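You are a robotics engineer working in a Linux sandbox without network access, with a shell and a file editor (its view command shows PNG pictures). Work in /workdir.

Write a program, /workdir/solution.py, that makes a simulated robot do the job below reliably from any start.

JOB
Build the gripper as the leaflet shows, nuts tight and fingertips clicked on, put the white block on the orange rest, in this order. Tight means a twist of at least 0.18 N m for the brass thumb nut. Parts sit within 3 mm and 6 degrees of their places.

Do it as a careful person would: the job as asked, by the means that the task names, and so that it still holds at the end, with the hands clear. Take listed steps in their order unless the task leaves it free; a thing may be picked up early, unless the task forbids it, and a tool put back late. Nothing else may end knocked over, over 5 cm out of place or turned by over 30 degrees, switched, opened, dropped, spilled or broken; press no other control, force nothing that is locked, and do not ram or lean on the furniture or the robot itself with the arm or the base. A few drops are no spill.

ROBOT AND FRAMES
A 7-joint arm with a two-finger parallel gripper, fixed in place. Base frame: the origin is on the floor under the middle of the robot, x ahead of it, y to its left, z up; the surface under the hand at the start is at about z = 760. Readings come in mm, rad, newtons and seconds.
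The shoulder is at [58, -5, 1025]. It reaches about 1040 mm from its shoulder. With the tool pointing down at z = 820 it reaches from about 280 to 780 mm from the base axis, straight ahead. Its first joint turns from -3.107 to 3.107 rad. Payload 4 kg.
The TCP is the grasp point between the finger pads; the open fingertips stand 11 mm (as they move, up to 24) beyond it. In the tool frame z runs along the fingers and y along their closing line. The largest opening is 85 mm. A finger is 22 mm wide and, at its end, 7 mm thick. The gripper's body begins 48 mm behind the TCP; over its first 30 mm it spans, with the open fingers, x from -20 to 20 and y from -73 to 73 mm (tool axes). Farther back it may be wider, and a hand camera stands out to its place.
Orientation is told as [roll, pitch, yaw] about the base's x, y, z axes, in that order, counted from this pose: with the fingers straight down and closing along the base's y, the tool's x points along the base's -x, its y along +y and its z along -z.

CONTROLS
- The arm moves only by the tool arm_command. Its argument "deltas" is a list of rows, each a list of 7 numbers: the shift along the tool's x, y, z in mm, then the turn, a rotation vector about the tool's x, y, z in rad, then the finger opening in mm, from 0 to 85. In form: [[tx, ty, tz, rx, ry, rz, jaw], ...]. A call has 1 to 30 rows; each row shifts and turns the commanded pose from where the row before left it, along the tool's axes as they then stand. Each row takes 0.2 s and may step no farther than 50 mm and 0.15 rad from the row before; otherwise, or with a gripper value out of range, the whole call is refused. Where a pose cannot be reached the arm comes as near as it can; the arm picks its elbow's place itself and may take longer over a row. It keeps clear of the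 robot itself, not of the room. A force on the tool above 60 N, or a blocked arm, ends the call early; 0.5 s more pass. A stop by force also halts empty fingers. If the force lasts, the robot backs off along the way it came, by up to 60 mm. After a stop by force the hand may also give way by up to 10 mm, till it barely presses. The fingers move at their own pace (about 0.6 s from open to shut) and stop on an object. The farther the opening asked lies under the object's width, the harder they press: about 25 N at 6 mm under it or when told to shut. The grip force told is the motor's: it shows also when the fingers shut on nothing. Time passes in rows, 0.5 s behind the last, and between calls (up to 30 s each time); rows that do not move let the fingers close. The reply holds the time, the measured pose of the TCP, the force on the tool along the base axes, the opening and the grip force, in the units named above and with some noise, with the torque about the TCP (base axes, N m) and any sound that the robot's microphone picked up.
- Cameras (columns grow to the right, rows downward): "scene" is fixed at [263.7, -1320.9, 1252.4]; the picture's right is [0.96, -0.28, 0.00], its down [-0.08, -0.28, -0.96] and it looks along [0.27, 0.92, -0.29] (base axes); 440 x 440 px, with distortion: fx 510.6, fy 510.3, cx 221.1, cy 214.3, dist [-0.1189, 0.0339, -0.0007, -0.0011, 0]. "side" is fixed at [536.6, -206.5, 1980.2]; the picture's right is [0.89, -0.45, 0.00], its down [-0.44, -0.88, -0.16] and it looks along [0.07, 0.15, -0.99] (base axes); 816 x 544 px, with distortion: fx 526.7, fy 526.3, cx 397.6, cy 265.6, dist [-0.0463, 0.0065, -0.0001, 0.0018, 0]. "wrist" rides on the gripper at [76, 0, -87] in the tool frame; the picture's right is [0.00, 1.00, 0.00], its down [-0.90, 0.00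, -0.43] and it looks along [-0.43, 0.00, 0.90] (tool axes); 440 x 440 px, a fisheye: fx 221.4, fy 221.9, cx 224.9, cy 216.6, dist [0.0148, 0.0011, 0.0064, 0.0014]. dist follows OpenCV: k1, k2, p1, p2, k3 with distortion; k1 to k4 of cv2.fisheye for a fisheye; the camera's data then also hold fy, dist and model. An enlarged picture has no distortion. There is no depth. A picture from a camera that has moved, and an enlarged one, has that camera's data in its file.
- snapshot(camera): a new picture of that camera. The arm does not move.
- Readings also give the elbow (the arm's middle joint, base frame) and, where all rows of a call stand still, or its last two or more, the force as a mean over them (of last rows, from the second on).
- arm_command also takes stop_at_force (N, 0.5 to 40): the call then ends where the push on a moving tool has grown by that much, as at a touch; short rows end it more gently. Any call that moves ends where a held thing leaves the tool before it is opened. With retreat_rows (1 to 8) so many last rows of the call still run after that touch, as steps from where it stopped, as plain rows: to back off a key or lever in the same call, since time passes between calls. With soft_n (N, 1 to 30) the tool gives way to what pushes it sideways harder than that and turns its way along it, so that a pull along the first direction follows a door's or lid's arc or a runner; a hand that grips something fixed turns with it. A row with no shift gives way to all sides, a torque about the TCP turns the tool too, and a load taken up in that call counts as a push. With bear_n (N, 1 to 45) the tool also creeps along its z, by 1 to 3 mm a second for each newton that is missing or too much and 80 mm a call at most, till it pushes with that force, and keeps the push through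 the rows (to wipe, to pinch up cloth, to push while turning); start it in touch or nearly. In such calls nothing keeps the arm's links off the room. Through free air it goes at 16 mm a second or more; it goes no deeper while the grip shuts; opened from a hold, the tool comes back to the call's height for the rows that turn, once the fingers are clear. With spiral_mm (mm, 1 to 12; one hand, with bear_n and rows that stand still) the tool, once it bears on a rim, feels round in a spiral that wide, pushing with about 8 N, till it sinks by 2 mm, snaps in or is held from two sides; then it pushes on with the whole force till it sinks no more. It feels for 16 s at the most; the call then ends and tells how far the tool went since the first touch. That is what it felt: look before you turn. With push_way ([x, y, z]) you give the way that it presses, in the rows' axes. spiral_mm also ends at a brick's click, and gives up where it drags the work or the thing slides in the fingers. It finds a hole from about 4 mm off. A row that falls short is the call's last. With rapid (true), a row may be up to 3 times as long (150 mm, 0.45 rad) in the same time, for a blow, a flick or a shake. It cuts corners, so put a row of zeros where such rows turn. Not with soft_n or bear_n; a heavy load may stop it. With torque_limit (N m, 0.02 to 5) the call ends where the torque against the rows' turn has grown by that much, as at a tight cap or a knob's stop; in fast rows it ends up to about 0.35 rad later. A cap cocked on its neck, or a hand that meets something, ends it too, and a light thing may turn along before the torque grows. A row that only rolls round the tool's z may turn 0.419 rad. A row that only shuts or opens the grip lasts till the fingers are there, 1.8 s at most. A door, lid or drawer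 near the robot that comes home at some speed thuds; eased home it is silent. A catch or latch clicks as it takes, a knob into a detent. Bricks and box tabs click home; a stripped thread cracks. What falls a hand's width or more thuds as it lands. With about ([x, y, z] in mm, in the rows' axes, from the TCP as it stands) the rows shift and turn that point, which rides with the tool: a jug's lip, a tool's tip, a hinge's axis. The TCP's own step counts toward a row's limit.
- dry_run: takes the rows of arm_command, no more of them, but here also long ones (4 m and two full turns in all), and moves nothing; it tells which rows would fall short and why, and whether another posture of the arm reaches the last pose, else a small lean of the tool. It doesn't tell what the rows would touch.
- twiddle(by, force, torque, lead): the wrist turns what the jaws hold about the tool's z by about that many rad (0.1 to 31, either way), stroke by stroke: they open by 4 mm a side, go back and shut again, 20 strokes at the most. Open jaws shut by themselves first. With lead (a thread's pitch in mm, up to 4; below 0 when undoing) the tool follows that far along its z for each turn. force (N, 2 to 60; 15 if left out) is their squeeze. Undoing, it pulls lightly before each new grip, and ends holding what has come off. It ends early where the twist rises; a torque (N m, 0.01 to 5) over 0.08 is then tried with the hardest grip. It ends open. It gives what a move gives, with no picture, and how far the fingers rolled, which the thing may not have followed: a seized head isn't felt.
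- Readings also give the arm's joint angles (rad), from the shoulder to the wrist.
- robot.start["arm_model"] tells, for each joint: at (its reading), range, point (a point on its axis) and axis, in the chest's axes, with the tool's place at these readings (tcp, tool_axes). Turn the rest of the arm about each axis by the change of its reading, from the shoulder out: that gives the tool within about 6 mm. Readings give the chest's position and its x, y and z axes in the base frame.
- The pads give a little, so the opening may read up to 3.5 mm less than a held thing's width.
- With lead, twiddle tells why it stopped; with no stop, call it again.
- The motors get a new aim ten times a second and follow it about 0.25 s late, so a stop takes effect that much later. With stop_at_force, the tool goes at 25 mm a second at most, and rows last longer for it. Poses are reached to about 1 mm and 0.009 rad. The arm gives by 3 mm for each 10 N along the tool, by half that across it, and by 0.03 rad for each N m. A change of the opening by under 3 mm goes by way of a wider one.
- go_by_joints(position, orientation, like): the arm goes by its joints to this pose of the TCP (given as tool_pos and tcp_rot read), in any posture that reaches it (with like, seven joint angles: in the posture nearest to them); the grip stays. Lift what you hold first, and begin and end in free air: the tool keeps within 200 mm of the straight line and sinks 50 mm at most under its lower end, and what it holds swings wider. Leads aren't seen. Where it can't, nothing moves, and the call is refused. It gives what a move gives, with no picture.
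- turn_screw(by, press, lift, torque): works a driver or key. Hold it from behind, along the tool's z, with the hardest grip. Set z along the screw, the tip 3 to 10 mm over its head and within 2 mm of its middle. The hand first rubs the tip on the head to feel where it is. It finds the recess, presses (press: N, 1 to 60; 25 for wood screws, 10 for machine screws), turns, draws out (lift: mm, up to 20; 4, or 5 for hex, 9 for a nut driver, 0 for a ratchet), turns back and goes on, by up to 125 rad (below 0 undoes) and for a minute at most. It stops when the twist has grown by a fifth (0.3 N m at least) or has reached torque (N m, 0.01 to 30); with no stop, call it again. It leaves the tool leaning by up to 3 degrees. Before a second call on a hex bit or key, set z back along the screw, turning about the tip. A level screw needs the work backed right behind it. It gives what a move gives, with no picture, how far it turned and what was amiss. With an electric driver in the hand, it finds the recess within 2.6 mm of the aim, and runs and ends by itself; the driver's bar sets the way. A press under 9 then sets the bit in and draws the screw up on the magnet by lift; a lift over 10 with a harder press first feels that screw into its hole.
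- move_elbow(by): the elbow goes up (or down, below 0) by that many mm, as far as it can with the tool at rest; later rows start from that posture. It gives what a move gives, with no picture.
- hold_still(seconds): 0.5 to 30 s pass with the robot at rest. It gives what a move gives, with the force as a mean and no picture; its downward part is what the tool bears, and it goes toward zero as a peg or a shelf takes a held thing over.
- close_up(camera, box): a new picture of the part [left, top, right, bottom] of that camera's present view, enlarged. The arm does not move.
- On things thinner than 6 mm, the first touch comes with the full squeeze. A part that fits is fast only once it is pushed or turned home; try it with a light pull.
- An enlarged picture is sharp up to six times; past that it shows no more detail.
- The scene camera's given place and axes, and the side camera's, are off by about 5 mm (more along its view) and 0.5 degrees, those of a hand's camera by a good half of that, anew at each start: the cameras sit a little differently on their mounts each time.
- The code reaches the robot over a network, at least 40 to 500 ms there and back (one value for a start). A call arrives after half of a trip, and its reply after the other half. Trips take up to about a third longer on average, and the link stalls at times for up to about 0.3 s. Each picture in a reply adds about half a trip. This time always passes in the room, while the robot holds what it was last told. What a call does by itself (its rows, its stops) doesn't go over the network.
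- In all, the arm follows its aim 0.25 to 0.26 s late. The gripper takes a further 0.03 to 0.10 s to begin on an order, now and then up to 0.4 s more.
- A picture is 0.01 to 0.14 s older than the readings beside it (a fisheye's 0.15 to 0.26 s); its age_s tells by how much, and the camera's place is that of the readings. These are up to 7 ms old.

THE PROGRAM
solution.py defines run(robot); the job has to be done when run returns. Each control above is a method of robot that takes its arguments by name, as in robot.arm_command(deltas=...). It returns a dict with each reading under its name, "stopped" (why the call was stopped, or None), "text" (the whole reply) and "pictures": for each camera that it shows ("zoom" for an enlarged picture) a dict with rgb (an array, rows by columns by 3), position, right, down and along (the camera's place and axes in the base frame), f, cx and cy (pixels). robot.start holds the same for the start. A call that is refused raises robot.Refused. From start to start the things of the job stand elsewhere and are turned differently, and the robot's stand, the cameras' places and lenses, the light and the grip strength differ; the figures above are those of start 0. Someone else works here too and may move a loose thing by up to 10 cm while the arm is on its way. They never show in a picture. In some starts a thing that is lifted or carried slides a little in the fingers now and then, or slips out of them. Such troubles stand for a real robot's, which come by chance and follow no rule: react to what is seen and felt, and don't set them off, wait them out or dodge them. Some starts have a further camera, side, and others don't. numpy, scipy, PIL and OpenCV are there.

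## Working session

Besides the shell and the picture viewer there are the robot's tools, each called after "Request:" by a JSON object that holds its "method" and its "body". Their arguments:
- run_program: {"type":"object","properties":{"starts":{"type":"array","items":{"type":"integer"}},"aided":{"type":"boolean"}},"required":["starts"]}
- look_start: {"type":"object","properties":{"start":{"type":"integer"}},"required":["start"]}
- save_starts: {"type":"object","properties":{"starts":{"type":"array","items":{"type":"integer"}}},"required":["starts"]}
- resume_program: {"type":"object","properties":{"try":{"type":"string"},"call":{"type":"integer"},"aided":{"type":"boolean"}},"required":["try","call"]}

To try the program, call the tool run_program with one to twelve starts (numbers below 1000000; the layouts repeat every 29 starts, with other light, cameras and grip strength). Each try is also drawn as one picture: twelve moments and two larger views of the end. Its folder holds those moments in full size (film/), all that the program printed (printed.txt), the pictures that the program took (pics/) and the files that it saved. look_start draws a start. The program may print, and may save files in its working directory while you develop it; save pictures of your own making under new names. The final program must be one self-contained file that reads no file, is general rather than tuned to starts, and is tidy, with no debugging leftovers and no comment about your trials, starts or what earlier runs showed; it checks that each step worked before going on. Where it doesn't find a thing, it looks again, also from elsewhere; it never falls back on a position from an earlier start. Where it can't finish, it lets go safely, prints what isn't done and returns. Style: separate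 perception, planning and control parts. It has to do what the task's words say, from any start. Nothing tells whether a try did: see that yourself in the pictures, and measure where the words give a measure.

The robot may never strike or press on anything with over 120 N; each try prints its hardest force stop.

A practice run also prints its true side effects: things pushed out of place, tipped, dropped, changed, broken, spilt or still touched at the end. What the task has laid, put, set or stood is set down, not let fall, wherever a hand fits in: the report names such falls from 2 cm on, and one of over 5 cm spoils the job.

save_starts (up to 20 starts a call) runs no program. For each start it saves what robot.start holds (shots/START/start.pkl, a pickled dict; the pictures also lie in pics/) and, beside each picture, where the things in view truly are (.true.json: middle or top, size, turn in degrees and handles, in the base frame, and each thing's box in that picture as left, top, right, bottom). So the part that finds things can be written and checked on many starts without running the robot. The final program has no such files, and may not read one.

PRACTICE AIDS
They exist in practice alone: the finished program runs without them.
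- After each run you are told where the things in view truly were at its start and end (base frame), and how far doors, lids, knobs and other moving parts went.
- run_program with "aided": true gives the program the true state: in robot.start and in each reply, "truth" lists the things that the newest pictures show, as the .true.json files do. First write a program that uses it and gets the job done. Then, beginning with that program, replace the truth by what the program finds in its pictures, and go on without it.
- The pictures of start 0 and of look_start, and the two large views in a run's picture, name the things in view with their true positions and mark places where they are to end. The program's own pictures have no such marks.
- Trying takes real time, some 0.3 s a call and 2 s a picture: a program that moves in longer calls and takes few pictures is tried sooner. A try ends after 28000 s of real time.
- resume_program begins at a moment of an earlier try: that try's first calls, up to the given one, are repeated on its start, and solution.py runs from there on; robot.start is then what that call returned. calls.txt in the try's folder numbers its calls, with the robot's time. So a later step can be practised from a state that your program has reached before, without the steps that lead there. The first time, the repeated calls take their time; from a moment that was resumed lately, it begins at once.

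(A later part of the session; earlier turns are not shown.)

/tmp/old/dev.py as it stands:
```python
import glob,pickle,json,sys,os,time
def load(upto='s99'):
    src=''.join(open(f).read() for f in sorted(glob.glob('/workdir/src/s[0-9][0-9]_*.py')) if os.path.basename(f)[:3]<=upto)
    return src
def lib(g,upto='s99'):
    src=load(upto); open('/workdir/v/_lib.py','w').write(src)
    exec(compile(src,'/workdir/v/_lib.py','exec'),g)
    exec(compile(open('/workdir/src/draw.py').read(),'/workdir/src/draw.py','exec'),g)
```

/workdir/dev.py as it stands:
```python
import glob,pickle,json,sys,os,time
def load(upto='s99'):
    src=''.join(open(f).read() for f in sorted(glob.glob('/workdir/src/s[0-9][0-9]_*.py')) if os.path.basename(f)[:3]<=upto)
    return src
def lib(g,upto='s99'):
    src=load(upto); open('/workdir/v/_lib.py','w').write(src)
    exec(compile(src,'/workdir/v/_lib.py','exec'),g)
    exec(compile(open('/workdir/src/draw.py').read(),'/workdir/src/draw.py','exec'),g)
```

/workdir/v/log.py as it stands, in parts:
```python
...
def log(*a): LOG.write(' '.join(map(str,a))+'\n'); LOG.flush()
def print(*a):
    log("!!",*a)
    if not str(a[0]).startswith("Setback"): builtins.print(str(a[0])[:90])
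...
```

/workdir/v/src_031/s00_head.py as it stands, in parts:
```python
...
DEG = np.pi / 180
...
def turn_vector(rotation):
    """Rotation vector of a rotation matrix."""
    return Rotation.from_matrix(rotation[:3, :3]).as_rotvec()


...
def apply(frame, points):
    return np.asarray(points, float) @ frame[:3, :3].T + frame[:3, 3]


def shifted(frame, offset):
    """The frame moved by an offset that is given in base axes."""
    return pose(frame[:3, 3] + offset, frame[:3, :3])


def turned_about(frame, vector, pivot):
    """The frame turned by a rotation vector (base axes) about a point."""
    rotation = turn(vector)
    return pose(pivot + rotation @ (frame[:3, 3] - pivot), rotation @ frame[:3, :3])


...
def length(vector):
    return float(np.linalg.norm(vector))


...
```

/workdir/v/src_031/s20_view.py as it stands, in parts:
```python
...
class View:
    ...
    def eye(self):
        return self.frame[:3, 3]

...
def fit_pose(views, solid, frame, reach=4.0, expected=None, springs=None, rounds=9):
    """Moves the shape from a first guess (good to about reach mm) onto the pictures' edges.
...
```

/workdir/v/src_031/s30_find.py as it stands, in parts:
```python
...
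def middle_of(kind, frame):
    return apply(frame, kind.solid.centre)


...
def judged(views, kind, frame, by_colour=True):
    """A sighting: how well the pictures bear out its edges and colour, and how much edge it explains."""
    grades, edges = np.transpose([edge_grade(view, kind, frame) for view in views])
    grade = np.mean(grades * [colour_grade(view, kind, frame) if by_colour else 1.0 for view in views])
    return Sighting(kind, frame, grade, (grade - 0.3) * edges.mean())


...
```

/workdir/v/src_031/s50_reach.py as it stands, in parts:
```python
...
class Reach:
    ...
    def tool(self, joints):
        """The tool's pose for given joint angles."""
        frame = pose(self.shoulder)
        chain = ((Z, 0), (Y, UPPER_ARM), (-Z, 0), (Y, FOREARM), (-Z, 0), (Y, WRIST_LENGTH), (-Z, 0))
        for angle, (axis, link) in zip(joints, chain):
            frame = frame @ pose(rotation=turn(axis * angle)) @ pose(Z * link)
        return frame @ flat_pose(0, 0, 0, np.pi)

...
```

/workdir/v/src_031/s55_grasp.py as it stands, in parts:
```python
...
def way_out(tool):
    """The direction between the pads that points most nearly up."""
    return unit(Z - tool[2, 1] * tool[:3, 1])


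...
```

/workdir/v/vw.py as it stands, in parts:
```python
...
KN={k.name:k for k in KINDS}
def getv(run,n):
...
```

```bash
cd /workdir; for s in 100 101 102 103 104 105 106 107 108 109 110 111; do echo -n "$s: "; sed -n '/^STEP 10/,/^STEP 12/p' runs/031_start$s/log.txt | grep -h "took" | tr '\n' ' '; sed -n '/^STEP 10/,/^STEP 12/p' runs/031_start$s/log.txt | grep inspect | cut -c16-42 | tr '\n' ' '; echo; done; ls runs | tr '\n' ' ' | cut -c1-1200; python - <<'EOF'
import pickle,glob
for r in glob.glob('/workdir/runs/026*'):
    fs=sorted(glob.glob(r+'/vw/*.pkl'),key=lambda f:int(f.split('/')[-1][:-4]))
    if fs:
        z=pickle.load(open(fs[-1],'rb')); print(r,[t for t in z['truth'] if 'nut' in t['name']])
EOF
```

```text
100:   took w25.4 g20   took w26.1 g20 g0.72 d[ 0.1  0.3 -0. ] r[- g0.75 d[ 0.1  0.3  6.3] r[- g0.65 d[ 0.3  0.1  0. ] r[  g0.69 d[ 0.3  0.4  0. ] r[  g0.72 d[ 0.4  0.4  0. ] r[- g0.69 d[ 0.2  0.4 -0. ] r[- g0.73 d[ 0.1  0.4  6.5] r[  g0.70 d[-0.   0.1  0. ] r[  
101:   took w26.1 g24   took w26.1 g24 g0.66 d[-0.1  0.2  0. ] r[  g0.75 d[-0.   0.1  6.7] r[  g0.71 d[-0.   0.1  0. ] r[- g0.74 d[-0.   0.3 -0. ] r[- g0.73 d[-0.3  0.4  6.8] r[- g0.66 d[-0.5  0.2  0. ] r[  
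102:   took w25.1 g44   took w25.7 g44 g0.72 d[ 0.  -0.1  0. ] r[- g0.72 d[ 0.1 -0.   6.5] r[- g0.67 d[-0.3  0.   1.2] r[  g0.71 d[ 0.  -0.1 -0. ] r[- g0.69 d[ 0.1 -0.2  6.6] r[- g0.70 d[-0.2 -0.2  0. ] r[  
103:   took w25.6 g21   took w25.1 g21   took w25.7 g21 0.75 d[ 0.   0.1 -0. ] r[-0 0.74 d[ 0.  -0.   6.2] r[ 0 g0.74 d[-0.1  0.   0. ] r[- g0.74 d[ 0.1  0.  -0. ] r[- g0.71 d[ 0.1  0.   6.5] r[  g0.70 d[-0.9  0.1  0. ] r[  
104:   took w25.7 g23   took w25.5 g23 g0.75 d[ 0.2  0.1  0. ] r[- g0.71 d[ 0.2  0.1  6.8] r[- g0.67 d[-0.2  0.2  0.9] r[  g0.66 d[-0.2  0.1  0. ] r[  g0.62 d[ 0.1  0.   0. ] r[- g0.71 d[ 0.1  0.3  0. ] r[- g0.74 d[ 0.1  0.2  6.8] r[  g0.64 d[-0.4  0.1  0. ] r[- 
105:   took w26.2 g41   took w25.4 g42 g0.76 d[ 0.  0. -0.] r[-0.  g0.76 d[-0.   0.1  6.7] r[  g0.65 d[-0.4  0.1  0. ] r[  g0.70 d[-0.1  0.   0. ] r[- g0.70 d[ 0.  -0.   6.2] r[  g0.70 d[-0.4 -0.1  0.8] r[  
106:   took w26.2 g23   took w25.3 g22 g0.74 d[-0.2 -0.1  0. ] r[- g0.76 d[-0.3  0.1  6.2] r[  g0.68 d[-0.1 -0.1  0. ] r[  g0.68 d[-0.  -0.3  0. ] r[- g0.75 d[-0.  -0.3  6.2] r[  g0.69 d[ 0.2 -0.7  0. ] r[  
107:   took w25.8 g23   took w26.1 g22 g0.72 d[ 0.1  0.4 -0. ] r[  g0.75 d[ 0.1  0.2  6.5] r[  g0.72 d[-0.2  0.   0. ] r[- g0.13 d[-0.3 -0.3 -0. ] r[- g0.66 d[-0.1  0.3  0. ] r[- g0.74 d[-0.3  0.1  6.8] r[  g0.67 d[-0.5 -0.2  0. ] r[  
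108:   took w26.1 g41   took w25.5 g41 g0.74 d[-0.  -0.1  0. ] r[  g0.75 d[-0.1 -0.1  6.5] r[- g0.65 d[-0.1  0.1  0. ] r[  g0.73 d[ 0.2 -0.2  0. ] r[- g0.75 d[ 0.2 -0.1  6.4] r[- g0.69 d[-0.1 -0.6  0. ] r[- 
109:   took w25.7 g35   took w26.3 g35 g0.74 d[ 0.2  0.2  0. ] r[- g0.76 d[ 0.1  0.1  6.3] r[  g0.72 d[-0.  -0.1  0. ] r[- g0.73 d[ 0.1  0.2  0. ] r[- g0.76 d[ 0.   0.2  6.5] r[  g0.67 d[-0.3  0.1  0. ] r[  
110:   took w26.1 g38   took w26.0 g38 g0.69 d[-0.   0.4 -0. ] r[- g0.74 d[ 0.   0.3  6.6] r[  g0.73 d[ 0.1  0.2  0. ] r[- g0.74 d[ 0.1  0.4 -0. ] r[- g0.77 d[ 0.1  0.4  5.9] r[- g0.72 d[-0.3  0.2  0. ] r[- 
111:   took w25.5 g32   took w26.0 g32 g0.75 d[-0.1  0.3  0. ] r[- g0.76 d[ 0.   0.4  6.3] r[  g0.74 d[-0.   0.1  0. ] r[  g0.72 d[-0.2  0.4 -0. ] r[  g0.74 d[-0.3  0.3  6.5] r[  g0.69 d[-0.2 -0.   0. ] r[- 
003_start0 004_start0 005_start27 006_start27 007_start0 008_start0 009_start16 009_start19 010_start16 010_start19 011_start16 012_start16 013_start16 014_start0 014_start12 014_start15 014_start17 014_start19 014_start20 014_start22 014_start24 014_start4 014_start5 014_start6 014_start9 015_start1 015_start10 015_start11 015_start12 015_start15 015_start17 015_start2 015_start24 015_start3 015_start6 015_start7 015_start8 016_start27 017_start27 018_start27 019_start27 020_start1 021_start27 021_start56 022_start0 022_start1 022_start2 022_start3 022_start4 022_start5 022_start6 022_start7 022_start8 022_start9 023_start6 024_start6 025_start0 025_start10 025_start11 025_start12 025_start15 025_start16 025_start17 025_start19 025_start20 025_start22 025_start4 025_start6 026_start4 027_start13 027_start14 027_start15 027_start16 027_start18 027_start21 027_start23 027_start24 027_start25 027_start26 027_start28 027_start6 028_start26 029_start0 029_start1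 029_start17 029_start2 029_start26 029_start27 029_start28 029_start3 029_start5 029_start6 029_start7 029_start9 030_start33 030_start35 030_start37 030_start39 030_start40 030_start41 030_start42 030_start43 030_start44 030_s
/workdir/runs/026_start4 [{'name': 'brass thumb nut', 'centre': [535.0, 220.0, 836.0], 'size': [26.0, 26.0, 15.0], 'yaw': 134.0, 'tilt': 0, 'foot_top_z': [828.0, 843.0]}, {'name': 'brass thumb nut', 'centre': [461.0, 222.0, 836.0], 'size': [26.0, 26.0, 15.0], 'yaw': -64.0, 'tilt': 0, 'foot_top_z': [828.0, 843.0]}]
```

```bash
cd /workdir; grep -l twiddl runs/*/printed.txt runs/*/log.txt 2>/dev/null | head -20; grep -h -i -A2 "twiddl" runs/02[0-6]*/printed.txt | cut -c1-500 | head -30; grep -h twiddle runs/02[0-8]*/log.txt | cut -c1-260 | head -40
```

```text
runs/018_start27/log.txt
runs/022_start1/log.txt
runs/022_start2/log.txt
runs/022_start3/log.txt
runs/022_start4/log.txt
runs/022_start5/log.txt
runs/022_start7/log.txt
runs/022_start8/log.txt
runs/022_start9/log.txt
runs/026_start4/log.txt
runs/031_start100/log.txt
runs/031_start101/log.txt
runs/031_start102/log.txt
runs/031_start103/log.txt
runs/031_start104/log.txt
runs/031_start105/log.txt
runs/031_start106/log.txt
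runs/031_start107/log.txt
runs/031_start108/log.txt
runs/031_start109/log.txt
   #418 twiddle {'by': 1.0, 'force': 15, 'lead': 1.0} z861.6 F [-0.3 -0.5  0.8] Tz 0.01 w39.1 g0  {'fingers rolled': 0.995, 'strokes': 1}
   #448 twiddle {'by': 1.0, 'force': 15, 'lead': 1.0} z861.3 F [-0.2 -0.4  0.2] Tz -0.02 w38.9 g0  {'fingers rolled': 0.995, 'strokes': 1}
   #421 twiddle {'by': 1.0, 'force': 15, 'lead': 1.0} z862.7 F [-0.9  0.2 -0.1] Tz -0.04 w38.3 g0  {'fingers rolled': 0.995, 'strokes': 1}
   #456 twiddle {'by': 1.0, 'force': 15, 'lead': 1.0} z860.8 F [-0.7 -0.1 -0.9] Tz 0.00 w38.7 g0  {'fingers rolled': 0.995, 'strokes': 1}
   #391 twiddle {'by': 1.0, 'force': 15, 'lead': 1.0} z861.6 F [ 0.   0.   0.5] Tz -0.03 w38.5 g0  {'fingers rolled': 0.995, 'strokes': 1}
   #431 twiddle {'by': 1.0, 'force': 15, 'lead': 1.0} z861.1 F [-0.8 -0.8 -0.5] Tz 0.00 w38.7 g0  {'fingers rolled': 0.995, 'strokes': 1}
   #366 twiddle {'by': 1.0, 'force': 15, 'lead': 1.0} z861.3 F [ 0.3  0.1  0.4] Tz 0.01 w38.4 g0  {'fingers rolled': 0.995, 'strokes': 1}
   #403 twiddle {'by': 1.0, 'force': 15, 'lead': 1.0} z861.8 F [ 0.   0.6 -0.4] Tz 0.00 w38.5 g0  {'fingers rolled': 0.995, 'strokes': 1}
   #439 twiddle {'by': 1.0, 'force': 15, 'lead': 1.0} z861.5 F [ 0.6  0.7  0.2] Tz 0.01 w38.9 g0  {'fingers rolled': 0.995, 'strokes': 1}
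   #495 twiddle {'by': 1.0, 'force': 15, 'lead': 1.0} z861.1 F [-1.2  0.6  0.9] Tz 0.02 w38.5 g0  {'fingers rolled': 0.995, 'strokes': 1}
   #717 twiddle {'by': 1.0, 'force': 15, 'lead': 1.0} z861.8 F [ 0.5 -0.7 -0.9] Tz 0.03 w38.6 g0  {'fingers rolled': 0.995, 'strokes': 1}
   #753 twiddle {'by': 1.0, 'force': 15, 'lead': 1.0} z861.8 F [-0.6  1.3 -0.9] Tz 0.02 w38.7 g0  {'fingers rolled': 0.995, 'strokes': 1}
   #420 twiddle {'by': 1.0, 'force': 15, 'lead': 1.0} z861.5 F [-0.9  0.2  0.4] Tz -0.02 w38.7 g0  {'fingers rolled': 0.995, 'strokes': 1}
   #453 twiddle {'by': 1.0, 'force': 15, 'lead': 1.0} z861.5 F [ 0.   0.5 -0.6] Tz -0.03 w38.3 g0  {'fingers rolled': 0.995, 'strokes': 1}
   #403 twiddle {'by': 1.0, 'force': 15, 'lead': 1.0} z861.5 F [ 0.5 -0.3 -0.2] Tz 0.00 w38.5 g0  {'fingers rolled': 0.995, 'strokes': 1}
   #437 twiddle {'by': 1.0, 'force': 15, 'lead': 1.0} z861.1 F [-0.5 -0.3  0.3] Tz 0.04 w39.0 g0  {'fingers rolled': 0.995, 'strokes': 1}
   #408 twiddle {'by': 31, 'force': 15, 'torque': 0.25, 'lead': 1.0} z860.1 F [ 0.  -0.9 -0.6] Tz -0.02 w38.2 g0  {'fingers rolled': 16.057, 'strokes': 6}
   #410 twiddle {'by': 31, 'force': 15, 'torque': 0.25, 'lead': 1.0} z857.6 F [-1.2 -0.2 -0.5] Tz 0.00 w38.2 g0  {'fingers rolled': 15.708, 'strokes': 6}
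   #412 twiddle {'by': 31, 'force': 15, 'torque': 0.25, 'lead': 1.0} z856.7 F [-0.5  0.  -0.4] Tz 0.01 w38.2 g0 the twist at the wrist rose to the torque asked for {'fingers rolled': 6.301, 'strokes': 5}
   #458 twiddle {'by': 31, 'force': 15, 'torque': 0.25, 'lead': 1.0} z861.5 F [-0.5 -0.1 -0.3] Tz 0.02 w39.8 g0  {'fingers rolled': 16.232, 'strokes': 6}
   #460 twiddle {'by': 31, 'force': 15, 'torque': 0.25, 'lead': 1.0} z859.0 F [ 0.  -0.4  0. ] Tz -0.02 w38.4 g0  {'fingers rolled': 15.708, 'strokes': 6}
   #462 twiddle {'by': 31, 'force': 15, 'torque': 0.25, 'lead': 1.0} z857.2 F [ 0.  -0.3  0.2] Tz -0.01 w38.6 g0 the twist at the wrist rose to the torque asked for {'fingers rolled': 5.62, 'strokes': 4}
```

```bash
cd /workdir; for f in runs/02[2-9]*/log.txt runs/03*/log.txt; do g=$(sed -n '/^STEP 10/,/^STEP 12/p' $f | grep -h "took w2[56]" | tail -1 | sed 's/.* g//'); [ -n "$g" ] && echo "$g:$(echo $f | sed 's/.*start//; s/\/.*//')"; done | sort -n | uniq | tr '\n' ' '; echo; sed -n '/^STEP 2 /,/^STEP 3 /p;/^STEP 8 /,/^STEP 9 /p' runs/031_start100/log.txt | cut -c1-210
```

```text
20:100 21:103 21:18 21:3 22:1 22:106 22:107 22:12 22:17 23:104 24:0 24:101 24:40 26:33 26:4 27:44 28:20 29:26 30:11 30:28 31:27 31:37 32:111 32:7 33:16 33:7 34:16 34:22 34:25 34:39 34:9 35:109 36:2 36:21 36:45 37:23 37:42 38:10 38:110 38:14 38:19 39:8 40:15 40:24 40:5 41:108 41:15 42:105 42:35 42:5 43:13 43:6 44:102 45:41 
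STEP 2 six call 271 clock 586 real 971 cpu 148
  id v80 six g0.78 [ 471.  558.  771.] t0  2s
  id v82 link g0.45 [ 478.  556.  771.] t0  2s
survey v91 cover 0.87; left finger 0.86; right finger 0.71; six 0.86; link 0.82; link 0.75; fingertip 0.70; fingertip 0.69; thumb nut 0.85; thumb nut 0.74; spacer 0.78; spacer 0.88; servo 0.39; spacer 0.69; lin
  id v92 six g0.78 [ 471.  558.  771.] t0  2s
  id v94 link g0.34 [ 423.  225.  776.] t77  2s
  id v96 link g0.24 [ 503.  223.  772.] t97  3s
  to_seat None
  to_mat 2.5(g1.5 s0.6 e0.4) w6 o17/13 lean 0/0 2s
  confirm v98 d[-0.1  0.1  0. ] r[ 0.   0.  -0.1] 
  took w6.3 g18
  hand v99 g0.73 d [ 0.9 -0.   0.1] r [-0.1  0.2  0.7]  aim d[-0.6  0.2 -0.2] r[ 0.1  0.2 -0.3]
   #339 arm_com {'stop_at_force': 2.5} z803.7 F [-0.8  0.   1. ] Tz -0.02 w6.3 g18 stopped in row 13: FORCE 
  id v100 six g0.67 [ 420.  463.  781.] t0  2s
  to_seat 0.4(g0.3 s0.1 e0.0) w13 o24/20 lean 0/0 0s
  confirm v102 d[-0.3  0.1 -0. ] r[ 0.  0.  0.] 
!! Setback in fitting the gear arm with six teeth: it slipped out of the fingers.
   #357 arm_com {} z830.2 F [-0.1 -0.4  0.3] Tz 0.00 w0.0 g16 stopped in row 1: the held thing left the tool; the commanded pose is now the measured one 
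!! Setback in fitting the gear arm with six teeth: the arm did not get where it was sent.
  id v104 six g0.71 [ 423.  463.  781.] t0  3s
  id v106 link g0.08 [ 334.  499.  781.] t0  2s
  to_seat 0.4(g0.3 s0.1 e0.0) w13 o24/20 lean 0/0 0s
  confirm v108 d[-0.  0. -0.] r[ 0. -0. -0.] 
  took w13.0 g20
  hand v109 g0.78 d [ 0.4  0.1  1.6] r [ 0.1 -3.9  0.1]  aim d[-1.3  0.3  1.1] r[ 0.1 -0.   0. ]
  steer [ 1.   0.  -0.5]
   #390 arm_com {'stop_at_force': 5} z839.2 F [-1.7  0.   0.2] Tz 0.02 w13.0 g20 stopped in row 14: FORCE 
  slide [ 0.9 -0.3  0.4] F [-1.3  1.3  0. ]
  hand v110 g0.76 d [ 0.1 -0.  -0.1] r [ 0.1  0.1 -0.1]  aim d[-0.6 -0.5  0.2] r[ 0.2 -0.1 -0.1]
  inspect v111 g0.74 d[-0.1  0.6 -0. ] r[-0.  -0.   0.6] 
STEP 3 link call 400 clock 846 real 1273 cpu 195
STEP 8 spacer call 604 clock 1204 real 1762 cpu 237
  id v162 spacer g0.75 [ 327. -211.  780.] t0  1s
  to_seat 0.0(g0.0 s0.0 e0.0) w16 o27/23 lean 0/0 0s
  confirm v164 d[ 0.2  0.5 -0. ] r[ 0.  -0.   0.2] 
  took w15.3 g20
   #618 arm_com {} z872.5 F [ 0.5 -0.2 -0.5] Tz -0.03 w0.0 g15 stopped in row 21: the held thing left the tool; the commanded pose is now the measured one 
!! Setback in fitting the spacer: the arm did not get where it was sent.
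  inspect v166 g0.25 d[-2.7 -3.9 -6.1] r[-0.2 -0.2 -1.1] 
  onjig v168 spacer g0.45 [426. -72. 767.] t87 
  id v171 spacer g0.76 [426. -72. 768.] t90  1s
  to_seat 4.1(g0.1 s1.4 e2.6) w16 o27/23 lean 52/37 2s
  to_mat 1.4(g0.1 s0.4 e0.9) w16 o27/23 lean 37/40 1s
  sidestep None
  confirm v173 d[-0.   0.2  1.4] r[ 0.2  0.1 -0. ] 
  took w16.0 g19
   #654 refused go_by_joints it found no way there; nothing moved
     from [422.9 -85.6 875.8] [ -0.2 -37.4  75.4] [-39.4  33.1   1.6 111.4 -39.7  61.  -36. ] to [ 412.6 -186.4  876.8] [   0.    40.5 -160. ] [-57.3  26.    0.  131.8 -74.6  40.7 144.4]
  hand v174 g0.74 d [-4.1  0.1  4.3] r [-0.  -1.6  0.1]  aim d[-2.1 -1.1 -0.2] r[-0.1  0.   0. ]
  id v175 spacer g0.75 [ 427. -182.  780.] t0  1s
  to_seat 0.0(g0.0 s0.0 e0.0) w16 o27/23 lean 0/0 0s
  confirm v177 d[ 0.3  0.3 -0. ] r[ 0.  -0.   0.2] 
  took w16.1 g19
  hand v178 g0.63 d [-0.1  0.1 -0. ] r [-0.  -0.3  0. ]  aim d[-0.6 -0.7  0.4] r[-0.1  0.2  0.1]
  steer [-0.7  0.3  0.6]
   #688 arm_com {'stop_at_force': 5} z833.8 F [ 1.5  0.6  1.2] Tz 0.00 w16.1 g20 stopped in row 11: FORCE 
  slide [-0.4 -0.2 -0.5] F [ 1.1  1.6 -0.6]
  hand v179 g0.57 d [-0.1  0.   0. ] r [ 0.  -0.3  0. ]  aim d[-0.3 -0.   0.2] r[-0.2 -0.1  0.1]
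  inspect v180 g0.71 d[ 0.6 -0.4 -0. ] r[ 0.   0.  -2.4] 
STEP 9 cover call 699 clock 1408 real 1985 cpu 253
```

```bash
cd /workdir; for s in 100 101 102 103 104 105 106 107 108 109 110 111; do f=runs/031_start$s/log.txt; echo "== $s surveys $(grep -c '^survey' $f)"; awk '/^STEP/{st=$2} /misfit|sidestep [^N]|push|^!!|heard|out of reach/{print st": "$0} /inspect/{g=substr($3,2)+0; if(g<0.5) print st": "$0} /  hand/{g=substr($3,2)+0; if(g<0.45) print st": "$0}' $f | grep -v "snap\|is built" | cut -c1-130; done
```

```text
== 100 surveys 4
2: !! Setback in fitting the gear arm with six teeth: it slipped out of the fingers.
2: !! Setback in fitting the gear arm with six teeth: the arm did not get where it was sent.
8: !! Setback in fitting the spacer: the arm did not get where it was sent.
8:   inspect v166 g0.25 d[-2.7 -3.9 -6.1] r[-0.2 -0.2 -1.1] 
10: !! Setback in tightening the thumb nut: it is not tight on the cover yet.
== 101 surveys 3
8: !! Setback in fitting the spacer: the fingers did not get a good hold of it.
== 102 surveys 1
1: !! Setback in fitting the gear arm with seven teeth: the arm did not get where it was sent.
6: !! Setback in fitting the right finger: the arm did not get where it was sent.
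6:   inspect v102 g0.14 d[-0.6  0.7  0. ] r[-0.  -0.   1.9] 
7:   misfit 0.62
12:   misfit 0.55
12:   misfit 0.55
== 103 surveys 1
0:   inspect v23 g0.49 d[-0.7  0.   0. ] r[ 0.  -0.   0.1] 
7:   hand v77 g0.44 d [-0.2  0.  -0. ] r [-0.  -0.3  0. ]  aim d[-0.3  0.3 -2.3] r[-0.   0.  -0.2]
9:   hand v88 g0.30 d [ 0.6 -0.2  3.9] r [ 0.2  8.5 -0.2]  aim d[ 0.4 -0.7 -0.2] r[ 0.1 -0.1 -0.1]
9:   hand v89 g0.28 d [-0.1 -0.  -0.4] r [ 0.1 -2.1  0.1]  aim d[ 1.3  0.1 -0.4] r[-0.1 -0.1 -0.1]
14:   misfit 0.52
== 104 surveys 3
9:   hand v121 g0.23 d [ 0.   0.   0.3] r [ 0.1  0.5 -0.1]  aim d[-0.1 -0.1  0.3] r[-0.2  0.   0.1]
10: !! Setback in tightening the thumb nut: it is not tight on the cover yet.
== 105 surveys 1
7: !! Setback in fitting the spacer: the arm did not get where it was sent.
7:   inspect v84 g0.11 d[-1.7  0.9  0. ] r[ 0.   0.  -8.9] 
9: !! Setback in fitting the cover: the arm did not get where it was sent.
9:   inspect v111 g0.16 d[-0.8 -1.9 -0. ] r[-0.  -0.   0.8] 
9:   sidestep [ 1.9 -5.7  0. ]
12:   inspect v152 g0.46 d[ 0.5  2.3  0. ] r[-0.  -0.   0.5] 
12:   misfit 1.01
12:   inspect v155 g0.37 d[ 0.4  2.2  0. ] r[-0.  -0.   1.1] 
== 106 surveys 2
== 107 surveys 1
0:   inspect v26 g0.49 d[-0.5 -0.   0. ] r[ 0.  0. -0.] 
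11: !! Setback in fitting the thumb nut: it is no longer where it was seen.
11:   inspect v120 g0.13 d[-0.3 -0.3 -0. ] r[-0.  -0.   0.1] 
== 108 surveys 1
5:   misfit 0.65
5:   misfit 0.50
9:   hand v101 g0.24 d [-0.7 -0.1 -0.5] r [ 0.   0.1 -0.2]  aim d[-0.4 -0.6  0.2] r[ 0.1 -0.  -0.1]
9:   misfit 2.99
== 109 surveys 1
7:   hand v86 g0.43 d [-0.2  0.  -0.1] r [ 0.  -0.1 -0. ]  aim d[ 0.4  0.2  0.1] r[-0.1 -0.2 -0. ]
13:   misfit 0.83
14:   misfit 0.67
== 110 surveys 2
0:   inspect v42 g0.48 d[-1.1  0.6 -0. ] r[-0.  -0.   0.4] 
1: !! Setback in fitting the gear arm with seven teeth: it is no longer where it was seen.
4:   sidestep [ 0.  0.  0.]
14:   misfit 0.64
== 111 surveys 1
```

```bash
cd /workdir; sed -n '/^STEP 12 /,/^STEP 13 /p' runs/031_start105/log.txt | cut -c1-180; sed -n '/^STEP 9 /,/^STEP 10 /p' runs/031_start108/log.txt | cut -c1-180;  sed -n '/^STEP 9 /,/^STEP 10 /p' runs/031_start103/log.txt | cut -c1-180; ./py v/vw.py 031_start108 101 102 031_start103:88 031_start103:89 031_start104:121 031_start105:155
```

```text
STEP 12 fingertip call 644 clock 1644 real 2653 cpu 166
  inspect v145 g0.77 d[-0.6 -2.6 -0. ] r[ 0.   0.  -3.9] 
  id v147 fingertip g0.76 [ 320.   35.  768.] t0  1s
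  to_seat 0.3(g0.0 s0.3 e0.0) w22 o33/29 lean 0/0 1s
  confirm v149 d[-0.1  0.1 -0. ] r[-0.   0.  -0.1] 
  took w21.8 g42
  hand v150 g0.77 d [-0.7 -0.2 -0.4] r [ 0.   0.1 -0.2]  aim d[ 0.3  0.4 -0.2] r[-0.1 -0.1  0.1]
  steer [-0.5  0.1 -0.7]
   #672 arm_com {'stop_at_force': 5} z866.0 F [-0.8 -0.2  0.7] Tz 0.03 w21.8 g42 stopped in row 6: FORCE; 
  slide [ 1.2  0.5 -0.4] F [-1.2 -1.2  8. ]
  hand v151 g0.68 d [ 0.1 -0.1  0.1] r [ 0.   0.2 -0. ]  aim d[ 0.7  1.4 -3.3] r[-0.1 -0.1 -0.1]
   #681 arm_com {} z860.5 F [-0.7  1.3  8.3] Tz -0.06 w21.8 g42  {'heard': 'snap'}
  clicked [ 0.2 -0.6  0.8]
  nudge [ 4.9 -1.5 -0.8] F [-0.4 -0.2  0.7]
  inspect v152 g0.46 d[ 0.5  2.3  0. ] r[-0.  -0.   0.5] 
  to_seat 0.0(g0.0 s0.0 e0.0) w22 o33/29 lean 0/0 0s
  misfit 1.01
  confirm v154 d[ 0.2  2.4 -0. ] r[-0. -0. -1.] 
  nudge [ 2.8 -1.1 -0. ] F [-2.7 -0.7  0.9]
  inspect v155 g0.37 d[ 0.4  2.2  0. ] r[-0.  -0.   1.1] 
  to_seat 0.0(g0.0 s0.0 e0.0) w22 o33/29 lean 0/0 0s
STEP 13 fingertip call 705 clock 1746 real 2861 cpu 174
STEP 9 cover call 415 clock 828 real 1325 cpu 125
  id v98 cover g0.88 [ 350. -373.  774.] t0  2s
  to_seat 0.5(g0.5 s0.0 e0.0) w52 o63/59 lean 0/0 1s
  confirm v100 d[ 0.3  0.   0. ] r[-0. -0. -0.] 
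  took w51.8 g41
  hand v101 g0.24 d [-0.7 -0.1 -0.5] r [ 0.   0.1 -0.2]  aim d[-0.4 -0.6  0.2] r[ 0.1 -0.  -0.1]
  steer [ 0.1 -0.3  0.1]
   #438 arm_com {'stop_at_force': 5} z854.5 F [ 0.9  0.5  0.7] Tz 0.12 w52.2 g40 stopped in row 16: FORCE 
  slide [  0.1   0.2  10.6] F [-0.1 -0.3  5.5]
  hand v102 g0.82 d [ 0.1  0.1 -0.2] r [ 0.7  8.9  0.3]  aim d[ 0.   0.3 -2.8] r[-0.3 -0.2 -0.1]
  misfit 2.99
  hand v103 g0.83 d [ 0.   0.  -0.1] r [ 0.3  0.   0.1]  aim d[-0.4 -0.1  0.3] r[ 0.2  0.3  0.2]
  steer [-0.1 -0.4  0.6]
   #455 arm_com {'stop_at_force': 5} z842.9 F [-0.3  0.2 -0.1] Tz 0.01 w52.2 g41 stopped in row 25: FORCE 
  slide [ 0.3  0.5  0.5] F [ 0.6  0.   0.3]
  hand v104 g0.79 d [ 0.  0. -0.] r [ 0.2 -0.   0. ]  aim d[ 0.4  0.1 -0. ] r[-0.   0.2  0.1]
  inspect v105 g0.73 d[-0.4  0.2  0. ] r[ 0.   0.  -0.2] 
STEP 10 thumb nut call 466 clock 917 real 1465 cpu 133
STEP 9 cover call 348 clock 712 real 1140 cpu 100
  id v85 cover g0.85 [ 496. -388.  764.] t0  2s
  to_seat 0.5(g0.5 s0.0 e0.0) w52 o63/59 lean 0/0 1s
  confirm v87 d[ 0.1  0.   0.1] r[-0. -0.  0.] 
  took w51.6 g20
  hand v88 g0.30 d [ 0.6 -0.2  3.9] r [ 0.2  8.5 -0.2]  aim d[ 0.4 -0.7 -0.2] r[ 0.1 -0.1 -0.1]
  steer [-0.4  0.2  0.3]
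  slide [ 0.   0.5 -1.7] F [ 0.1  0.2  2.7]
  hand v89 g0.28 d [-0.1 -0.  -0.4] r [ 0.1 -2.1  0.1]  aim d[ 1.3  0.1 -0.4] r[-0.1 -0.1 -0.1]
  inspect v90 g0.73 d[-0.6 -0.3  0. ] r[ 0.   0.  -0.2] 
STEP 10 thumb nut call 379 clock 779 real 1228 cpu 106
```

View /workdir/v/a.png

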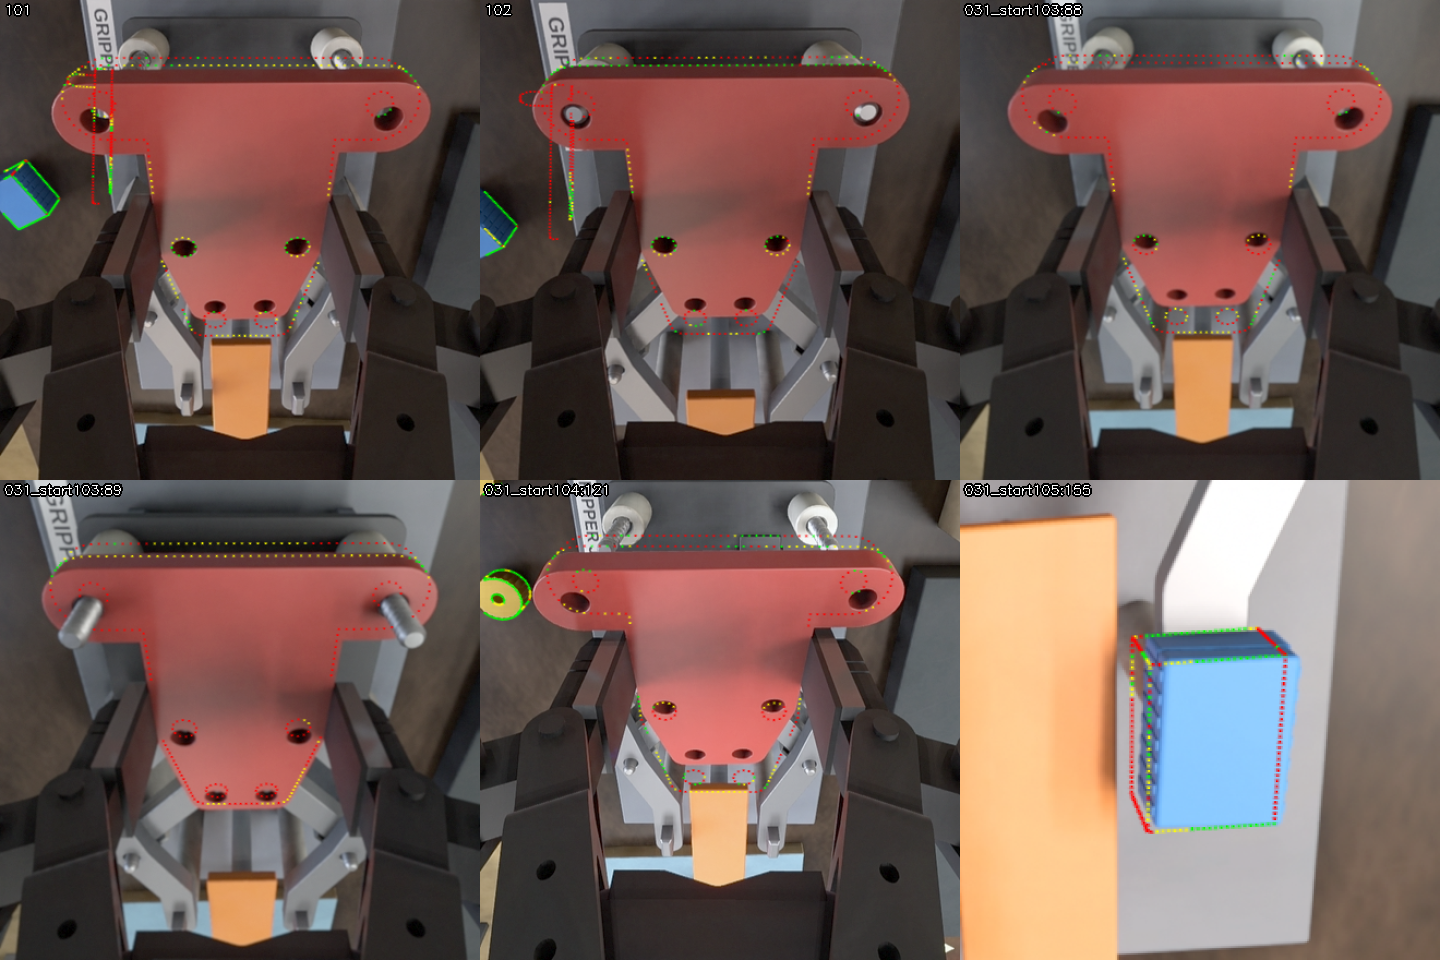

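```bash
cd /workdir; cat > v/h6.py <<'EOF'
from vw import *
import re
def wide(view,kind,expected):
    axes, pivot = view.tool[:3, :3], apply(view.tool, 18 * Z)
    at_pads = block_diag(axes.T, axes.T)
    at_pads[:3, 3:] = axes.T @ np.cross(pivot - middle_of(kind, expected), np.eye(3))
    def fitted(guess, sink_spring, pitch_spring):
        springs = at_pads.T @ np.diag([12, 40, sink_spring, 3e4, pitch_spring, 1.5e4]) @ at_pads
        return judged([view], kind, fit_pose([view], kind.solid, guess, 2.0, springs=springs), by_colour=False)
    out=[]
    for sink in (0,2.5,5,8):
      for pitch in np.arange(-.32,.33,.08):
        out.append((fitted(shifted(turned_about(expected, axes[:, 1] * pitch, pivot), -sink * way_out(view.tool)), 2, 1e3),sink,pitch))
    return max(out,key=lambda o:o[0].grade)
runs=sorted(glob.glob('runs/031*'))+sorted(glob.glob('runs/030*'))
for r in runs[int(sys.argv[1])::2]:
    for m in re.finditer(r'  hand v(\d+) g([0-9.]+) d \[(.*?)\] r \[(.*?)\]',open(r+'/log.txt').read()):
        g=float(m[2]); d=np.array(m[3].split(),float); rr=np.array(m[4].split(),float)
        if g>0.58 and length(d)<2.5 and abs(rr[1])<3: continue
        v=getv(os.path.basename(r),int(m[1])); k=KN[v.S['load'][0]]; e=v.tool@v.S['load'][1]
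        s,sink,pitch=wide(v,k,e); R=v.tool[:3,:3].T
        if s.grade>g+0.04 or length(d)>=2.5 or abs(rr[1])>=3 or s.grade<0.45:
            print(r[5:8],r[-3:],'v'+m[1],k.name[-8:],'g%.2f'%g,d,'p%.0f'%rr[1],'-> g%.2f'%s.grade,R@(middle_of(k,s.frame)-middle_of(k,e)),'p%.0f'%((R@turn_vector(s.frame[:3,:3]@e[:3,:3].T))[1]/DEG),'*' if s.grade>g+0.07 else '',flush=True)
EOF
timeout 560 ./py v/h6.py 0 > /tmp/o1.txt 2>&1 & sleep 1; timeout 560 ./py v/h6.py 1 > /tmp/o2.txt 2>&1; wait; cat /tmp/o1.txt /tmp/o2.txt | cut -c1-120
```

```text
031 100 v76 en teeth g0.73 [-0.3  0.2  1.6] p5 -> g0.73 [-0.2  0.2  1.5] p5 
031 100 v109 ix teeth g0.78 [0.4 0.1 1.6] p-4 -> g0.79 [0.4 0.1 1.4] p-4 
031 100 v174 spacer g0.74 [-4.1  0.1  4.3] p-2 -> g0.75 [-3.5  0.1  3.4] p-1 
031 100 v179 spacer g0.57 [-0.1  0.   0. ] p-0 -> g0.62 [-0.5 -0.   1.1] p-1 
031 102 v120 spacer g0.57 [-0.4 -0.   0.7] p-3 -> g0.58 [-0.6  0.   1.1] p-2 
031 102 v133 cover g0.83 [ 0.3  0.  -0.8] p10 -> g0.84 [ 0.3  0.  -0.8] p10 
031 104 v121 cover g0.23 [0.  0.  0.3] p0 -> g0.86 [ 0.7 -0.1 -0.1] p13 *
031 104 v122 cover g0.48 [-1.1 -0.1 -0.9] p1 -> g0.80 [ 0.5 -0.1 -3.3] p3 *
031 106 v86 link g0.71 [-0.3  0.   1.6] p4 -> g0.71 [-0.1  0.   1.3] p4 
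031 106 v93 t finger g0.78 [ 0.8 -0.1  3.5] p-4 -> g0.78 [ 0.8 -0.   3.2] p-4 
031 106 v100 t finger g0.83 [-0.8  0.   3.3] p-4 -> g0.82 [-0.8  0.   3.3] p-4 
031 108 v88 spacer g0.49 [-0.1  0.1 -0. ] p-0 -> g0.53 [-0.4  0.1  0.3] p2 
031 108 v101 cover g0.24 [-0.7 -0.1 -0.5] p0 -> g0.83 [-0.4  0.  -0.7] p10 *
031 108 v102 cover g0.82 [ 0.1  0.1 -0.2] p9 -> g0.82 [ 0.2  0.1 -0.2] p9 
031 108 v143 ingertip g0.76 [-0.9 -0.1  1.3] p-4 -> g0.76 [-0.8 -0.1  1.2] p-4 
031 110 v120 spacer g0.46 [-0.2 -0.  -0. ] p-0 -> g0.53 [-0.5 -0.1  1. ] p-2 
030 t33 v92 spacer g0.43 [-0.2  0.  -0. ] p-0 -> g0.45 [-0.1  0.   0. ] p-2 
030 t33 v113 spacer g0.79 [ 1.4  0.  -0.2] p-4 -> g0.80 [1.1 0.  0.3] p-4 
030 t33 v171 te block g0.90 [-0.6 -1.8  2. ] p-2 -> g0.91 [-0.8 -1.8  2. ] p-1 
030 t37 v83 spacer g0.57 [-0.2  0.  -0. ] p-0 -> g0.62 [-0.6 -0.   0.7] p-2 
030 t40 v31 en teeth g0.49 [-0.5 -0.4  0.1] p1 -> g0.68 [-0.6 -0.4 -0.5] p2 *
030 t40 v87 t finger g0.79 [-0.5 -0.2  2.7] p-4 -> g0.80 [-0.5 -0.2  2.6] p-4 
030 t40 v117 spacer g0.50 [-0.3 -0.1 -0. ] p-0 -> g0.57 [-0.3 -0.2  0. ] p-2 
030 t40 v135 humb nut g0.77 [-2.4  0.   1.7] p-7 -> g0.77 [-3.   0.   2.4] p-9 
030 t42 v30 servo g0.63 [-0.5 -0.1  0.7] p4 -> g0.63 [-1.2 -0.2  1.5] p4 
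030 t44 v29 servo g0.69 [ 0.6 -0.1  0.7] p-4 -> g0.69 [ 0.5 -0.1  0.9] p-4 
030 t46 v22 servo g0.57 [-0.3  0.1  5.9] p-2 -> g0.57 [-0.2  0.1  5.6] p-1 
031 101 v93 t finger g0.80 [0.1 0.3 3.1] p-4 -> g0.80 [0.1 0.3 3.2] p-4 
031 101 v118 spacer g0.69 [-2.6  0.   2.6] p1 -> g0.69 [-1.9  0.   1.7] p1 
031 103 v88 cover g0.30 [ 0.6 -0.2  3.9] p8 -> g0.83 [-0.1 -0.2  0.6] p13 *
031 103 v89 cover g0.28 [-0.1 -0.  -0.4] p-2 -> g0.76 [-0.8 -0.  -3.6] p2 *
031 105 v24 servo g0.62 [-4.4 -0.2  5.6] p-6 -> g0.63 [-5.2 -0.2  6.7] p-6 
031 109 v58 link g0.67 [-3.4 -0.2  0.1] p1 -> g0.64 [-4.3 -0.1  1.1] p1 
031 109 v86 spacer g0.43 [-0.2  0.  -0.1] p-0 -> g0.51 [-0.6 -0.   1. ] p-2 *
031 109 v93 spacer g0.58 [-0.1 -0.   0. ] p-0 -> g0.63 [-0.1 -0.1  0.1] p-2 
030 t35 v243 te block g0.75 [-1.4 -0.2  3.2] p3 -> g0.83 [-1.5 -0.2 -0.9] p2 *
030 t39 v98 spacer g0.48 [-0.2 -0.1 -0. ] p-0 -> g0.53 [-0.6 -0.2  1. ] p-2 
030 t41 v98 spacer g0.42 [-0.2  0.1 -0. ] p-0 -> g0.46 [-0.   0.1 -0.9] p2 
030 t41 v128 spacer g0.71 [-3.8  0.2  3.6] p-0 -> g0.73 [-2.7  0.2  5.8] p13 
030 t41 v133 spacer g0.54 [-0.2  0.  -0. ] p-0 -> g0.59 [-0.2 -0.   0.1] p-3 
030 t45 v146 cover g0.82 [-0.8 -0.1  2.3] p10 -> g0.83 [-0.7 -0.1  2.2] p10 
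030 t45 v196 ingertip g0.72 [-0.9  0.   3.6] p-10 -> g0.74 [-0.8 -0.   3.7] p-13 
```

```bash
cd /workdir && ls && ls src v | head -150 && wc -l src/*
```

```text
__pycache__
aim.txt
dev.py
log.txt
mk
pics
py
runs
shots
solution.py
src
start0
v
vw
src:
base.py
draw.py
s00_head.py
s10_solid.py
s15_shapes.py
s20_view.py
s25_bench.py
s30_find.py
s40_state.py
s50_reach.py
s55_grasp.py
s70_arm.py
s75_scout.py
s80_build.py
s85_job.py
s90_run.py

v:
DROP.off
NONUT.off
_lib.py
a.png
a1.py
a2.py
a3.py
a4.py
b.png
b1.py
b2.py
b3.py
b4.py
b5.py
b6.py
b7.py
ba.py
c1.py
c2.py
c27.npy
c3.py
c4.py
c5.py
cases.pkl
collect.py
d1.py
data.py
e1.py
e10.py
e11.py
e12.py
e13.py
e14.py
e15.py
e16.py
e2.py
e3.py
e4.py
e5.py
e6.py
e7.py
e8.py
e9.py
ed.py
f47.npy
fj.py
fj2.py
fp.py
g.py
h1.py
h2.py
h3.py
h4.pkl
h4.py
h5.py
h6.py
i1.py
i2.py
jig.pkl
jig2.pkl
jr.py
k1.py
k10.py
k2.py
k3.py
k4.py
k5.py
k6.py
k7.py
k8.py
k9.pkl
k9.py
lay.py
leaf.png
leaf1.png
leaf2.png
leaf3.png
leaf4.png
leaf5.png
leaf6.png
log.py
m1.py
m2.py
m3.py
m4.py
m5.py
n1.py
n10.py
n11.py
n12.py
n13.py
n14.py
n15.py
n16.py
n2.py
n3.py
n4.py
n5.py
n6.py
n7.py
n8.py
n9.py
o0.txt
o1.txt
onjig.pkl
p0.png
p1.png
p1.py
p2.png
p2.py
p3.png
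p3.py
p4.png
p5.png
p6.png
pfit.py
poses_a.pkl
poses_b.pkl
rect.py
resume.txt
side0.png
side1.png
sight1.pkl
sight10.pkl
sight11.pkl
sight12.pkl
sight15.pkl
sight17.pkl
sight2.pkl
sight24.pkl
sight3.pkl
    83 src/base.py
    20 src/draw.py
   116 src/s00_head.py
   162 src/s10_solid.py
   236 src/s15_shapes.py
   166 src/s20_view.py
   136 src/s25_bench.py
   458 src/s30_find.py
    97 src/s40_state.py
   137 src/s50_reach.py
   315 src/s55_grasp.py
   156 src/s70_arm.py
   259 src/s75_scout.py
   201 src/s80_build.py
   164 src/s85_job.py
    11 src/s90_run.py
  2717 total
```

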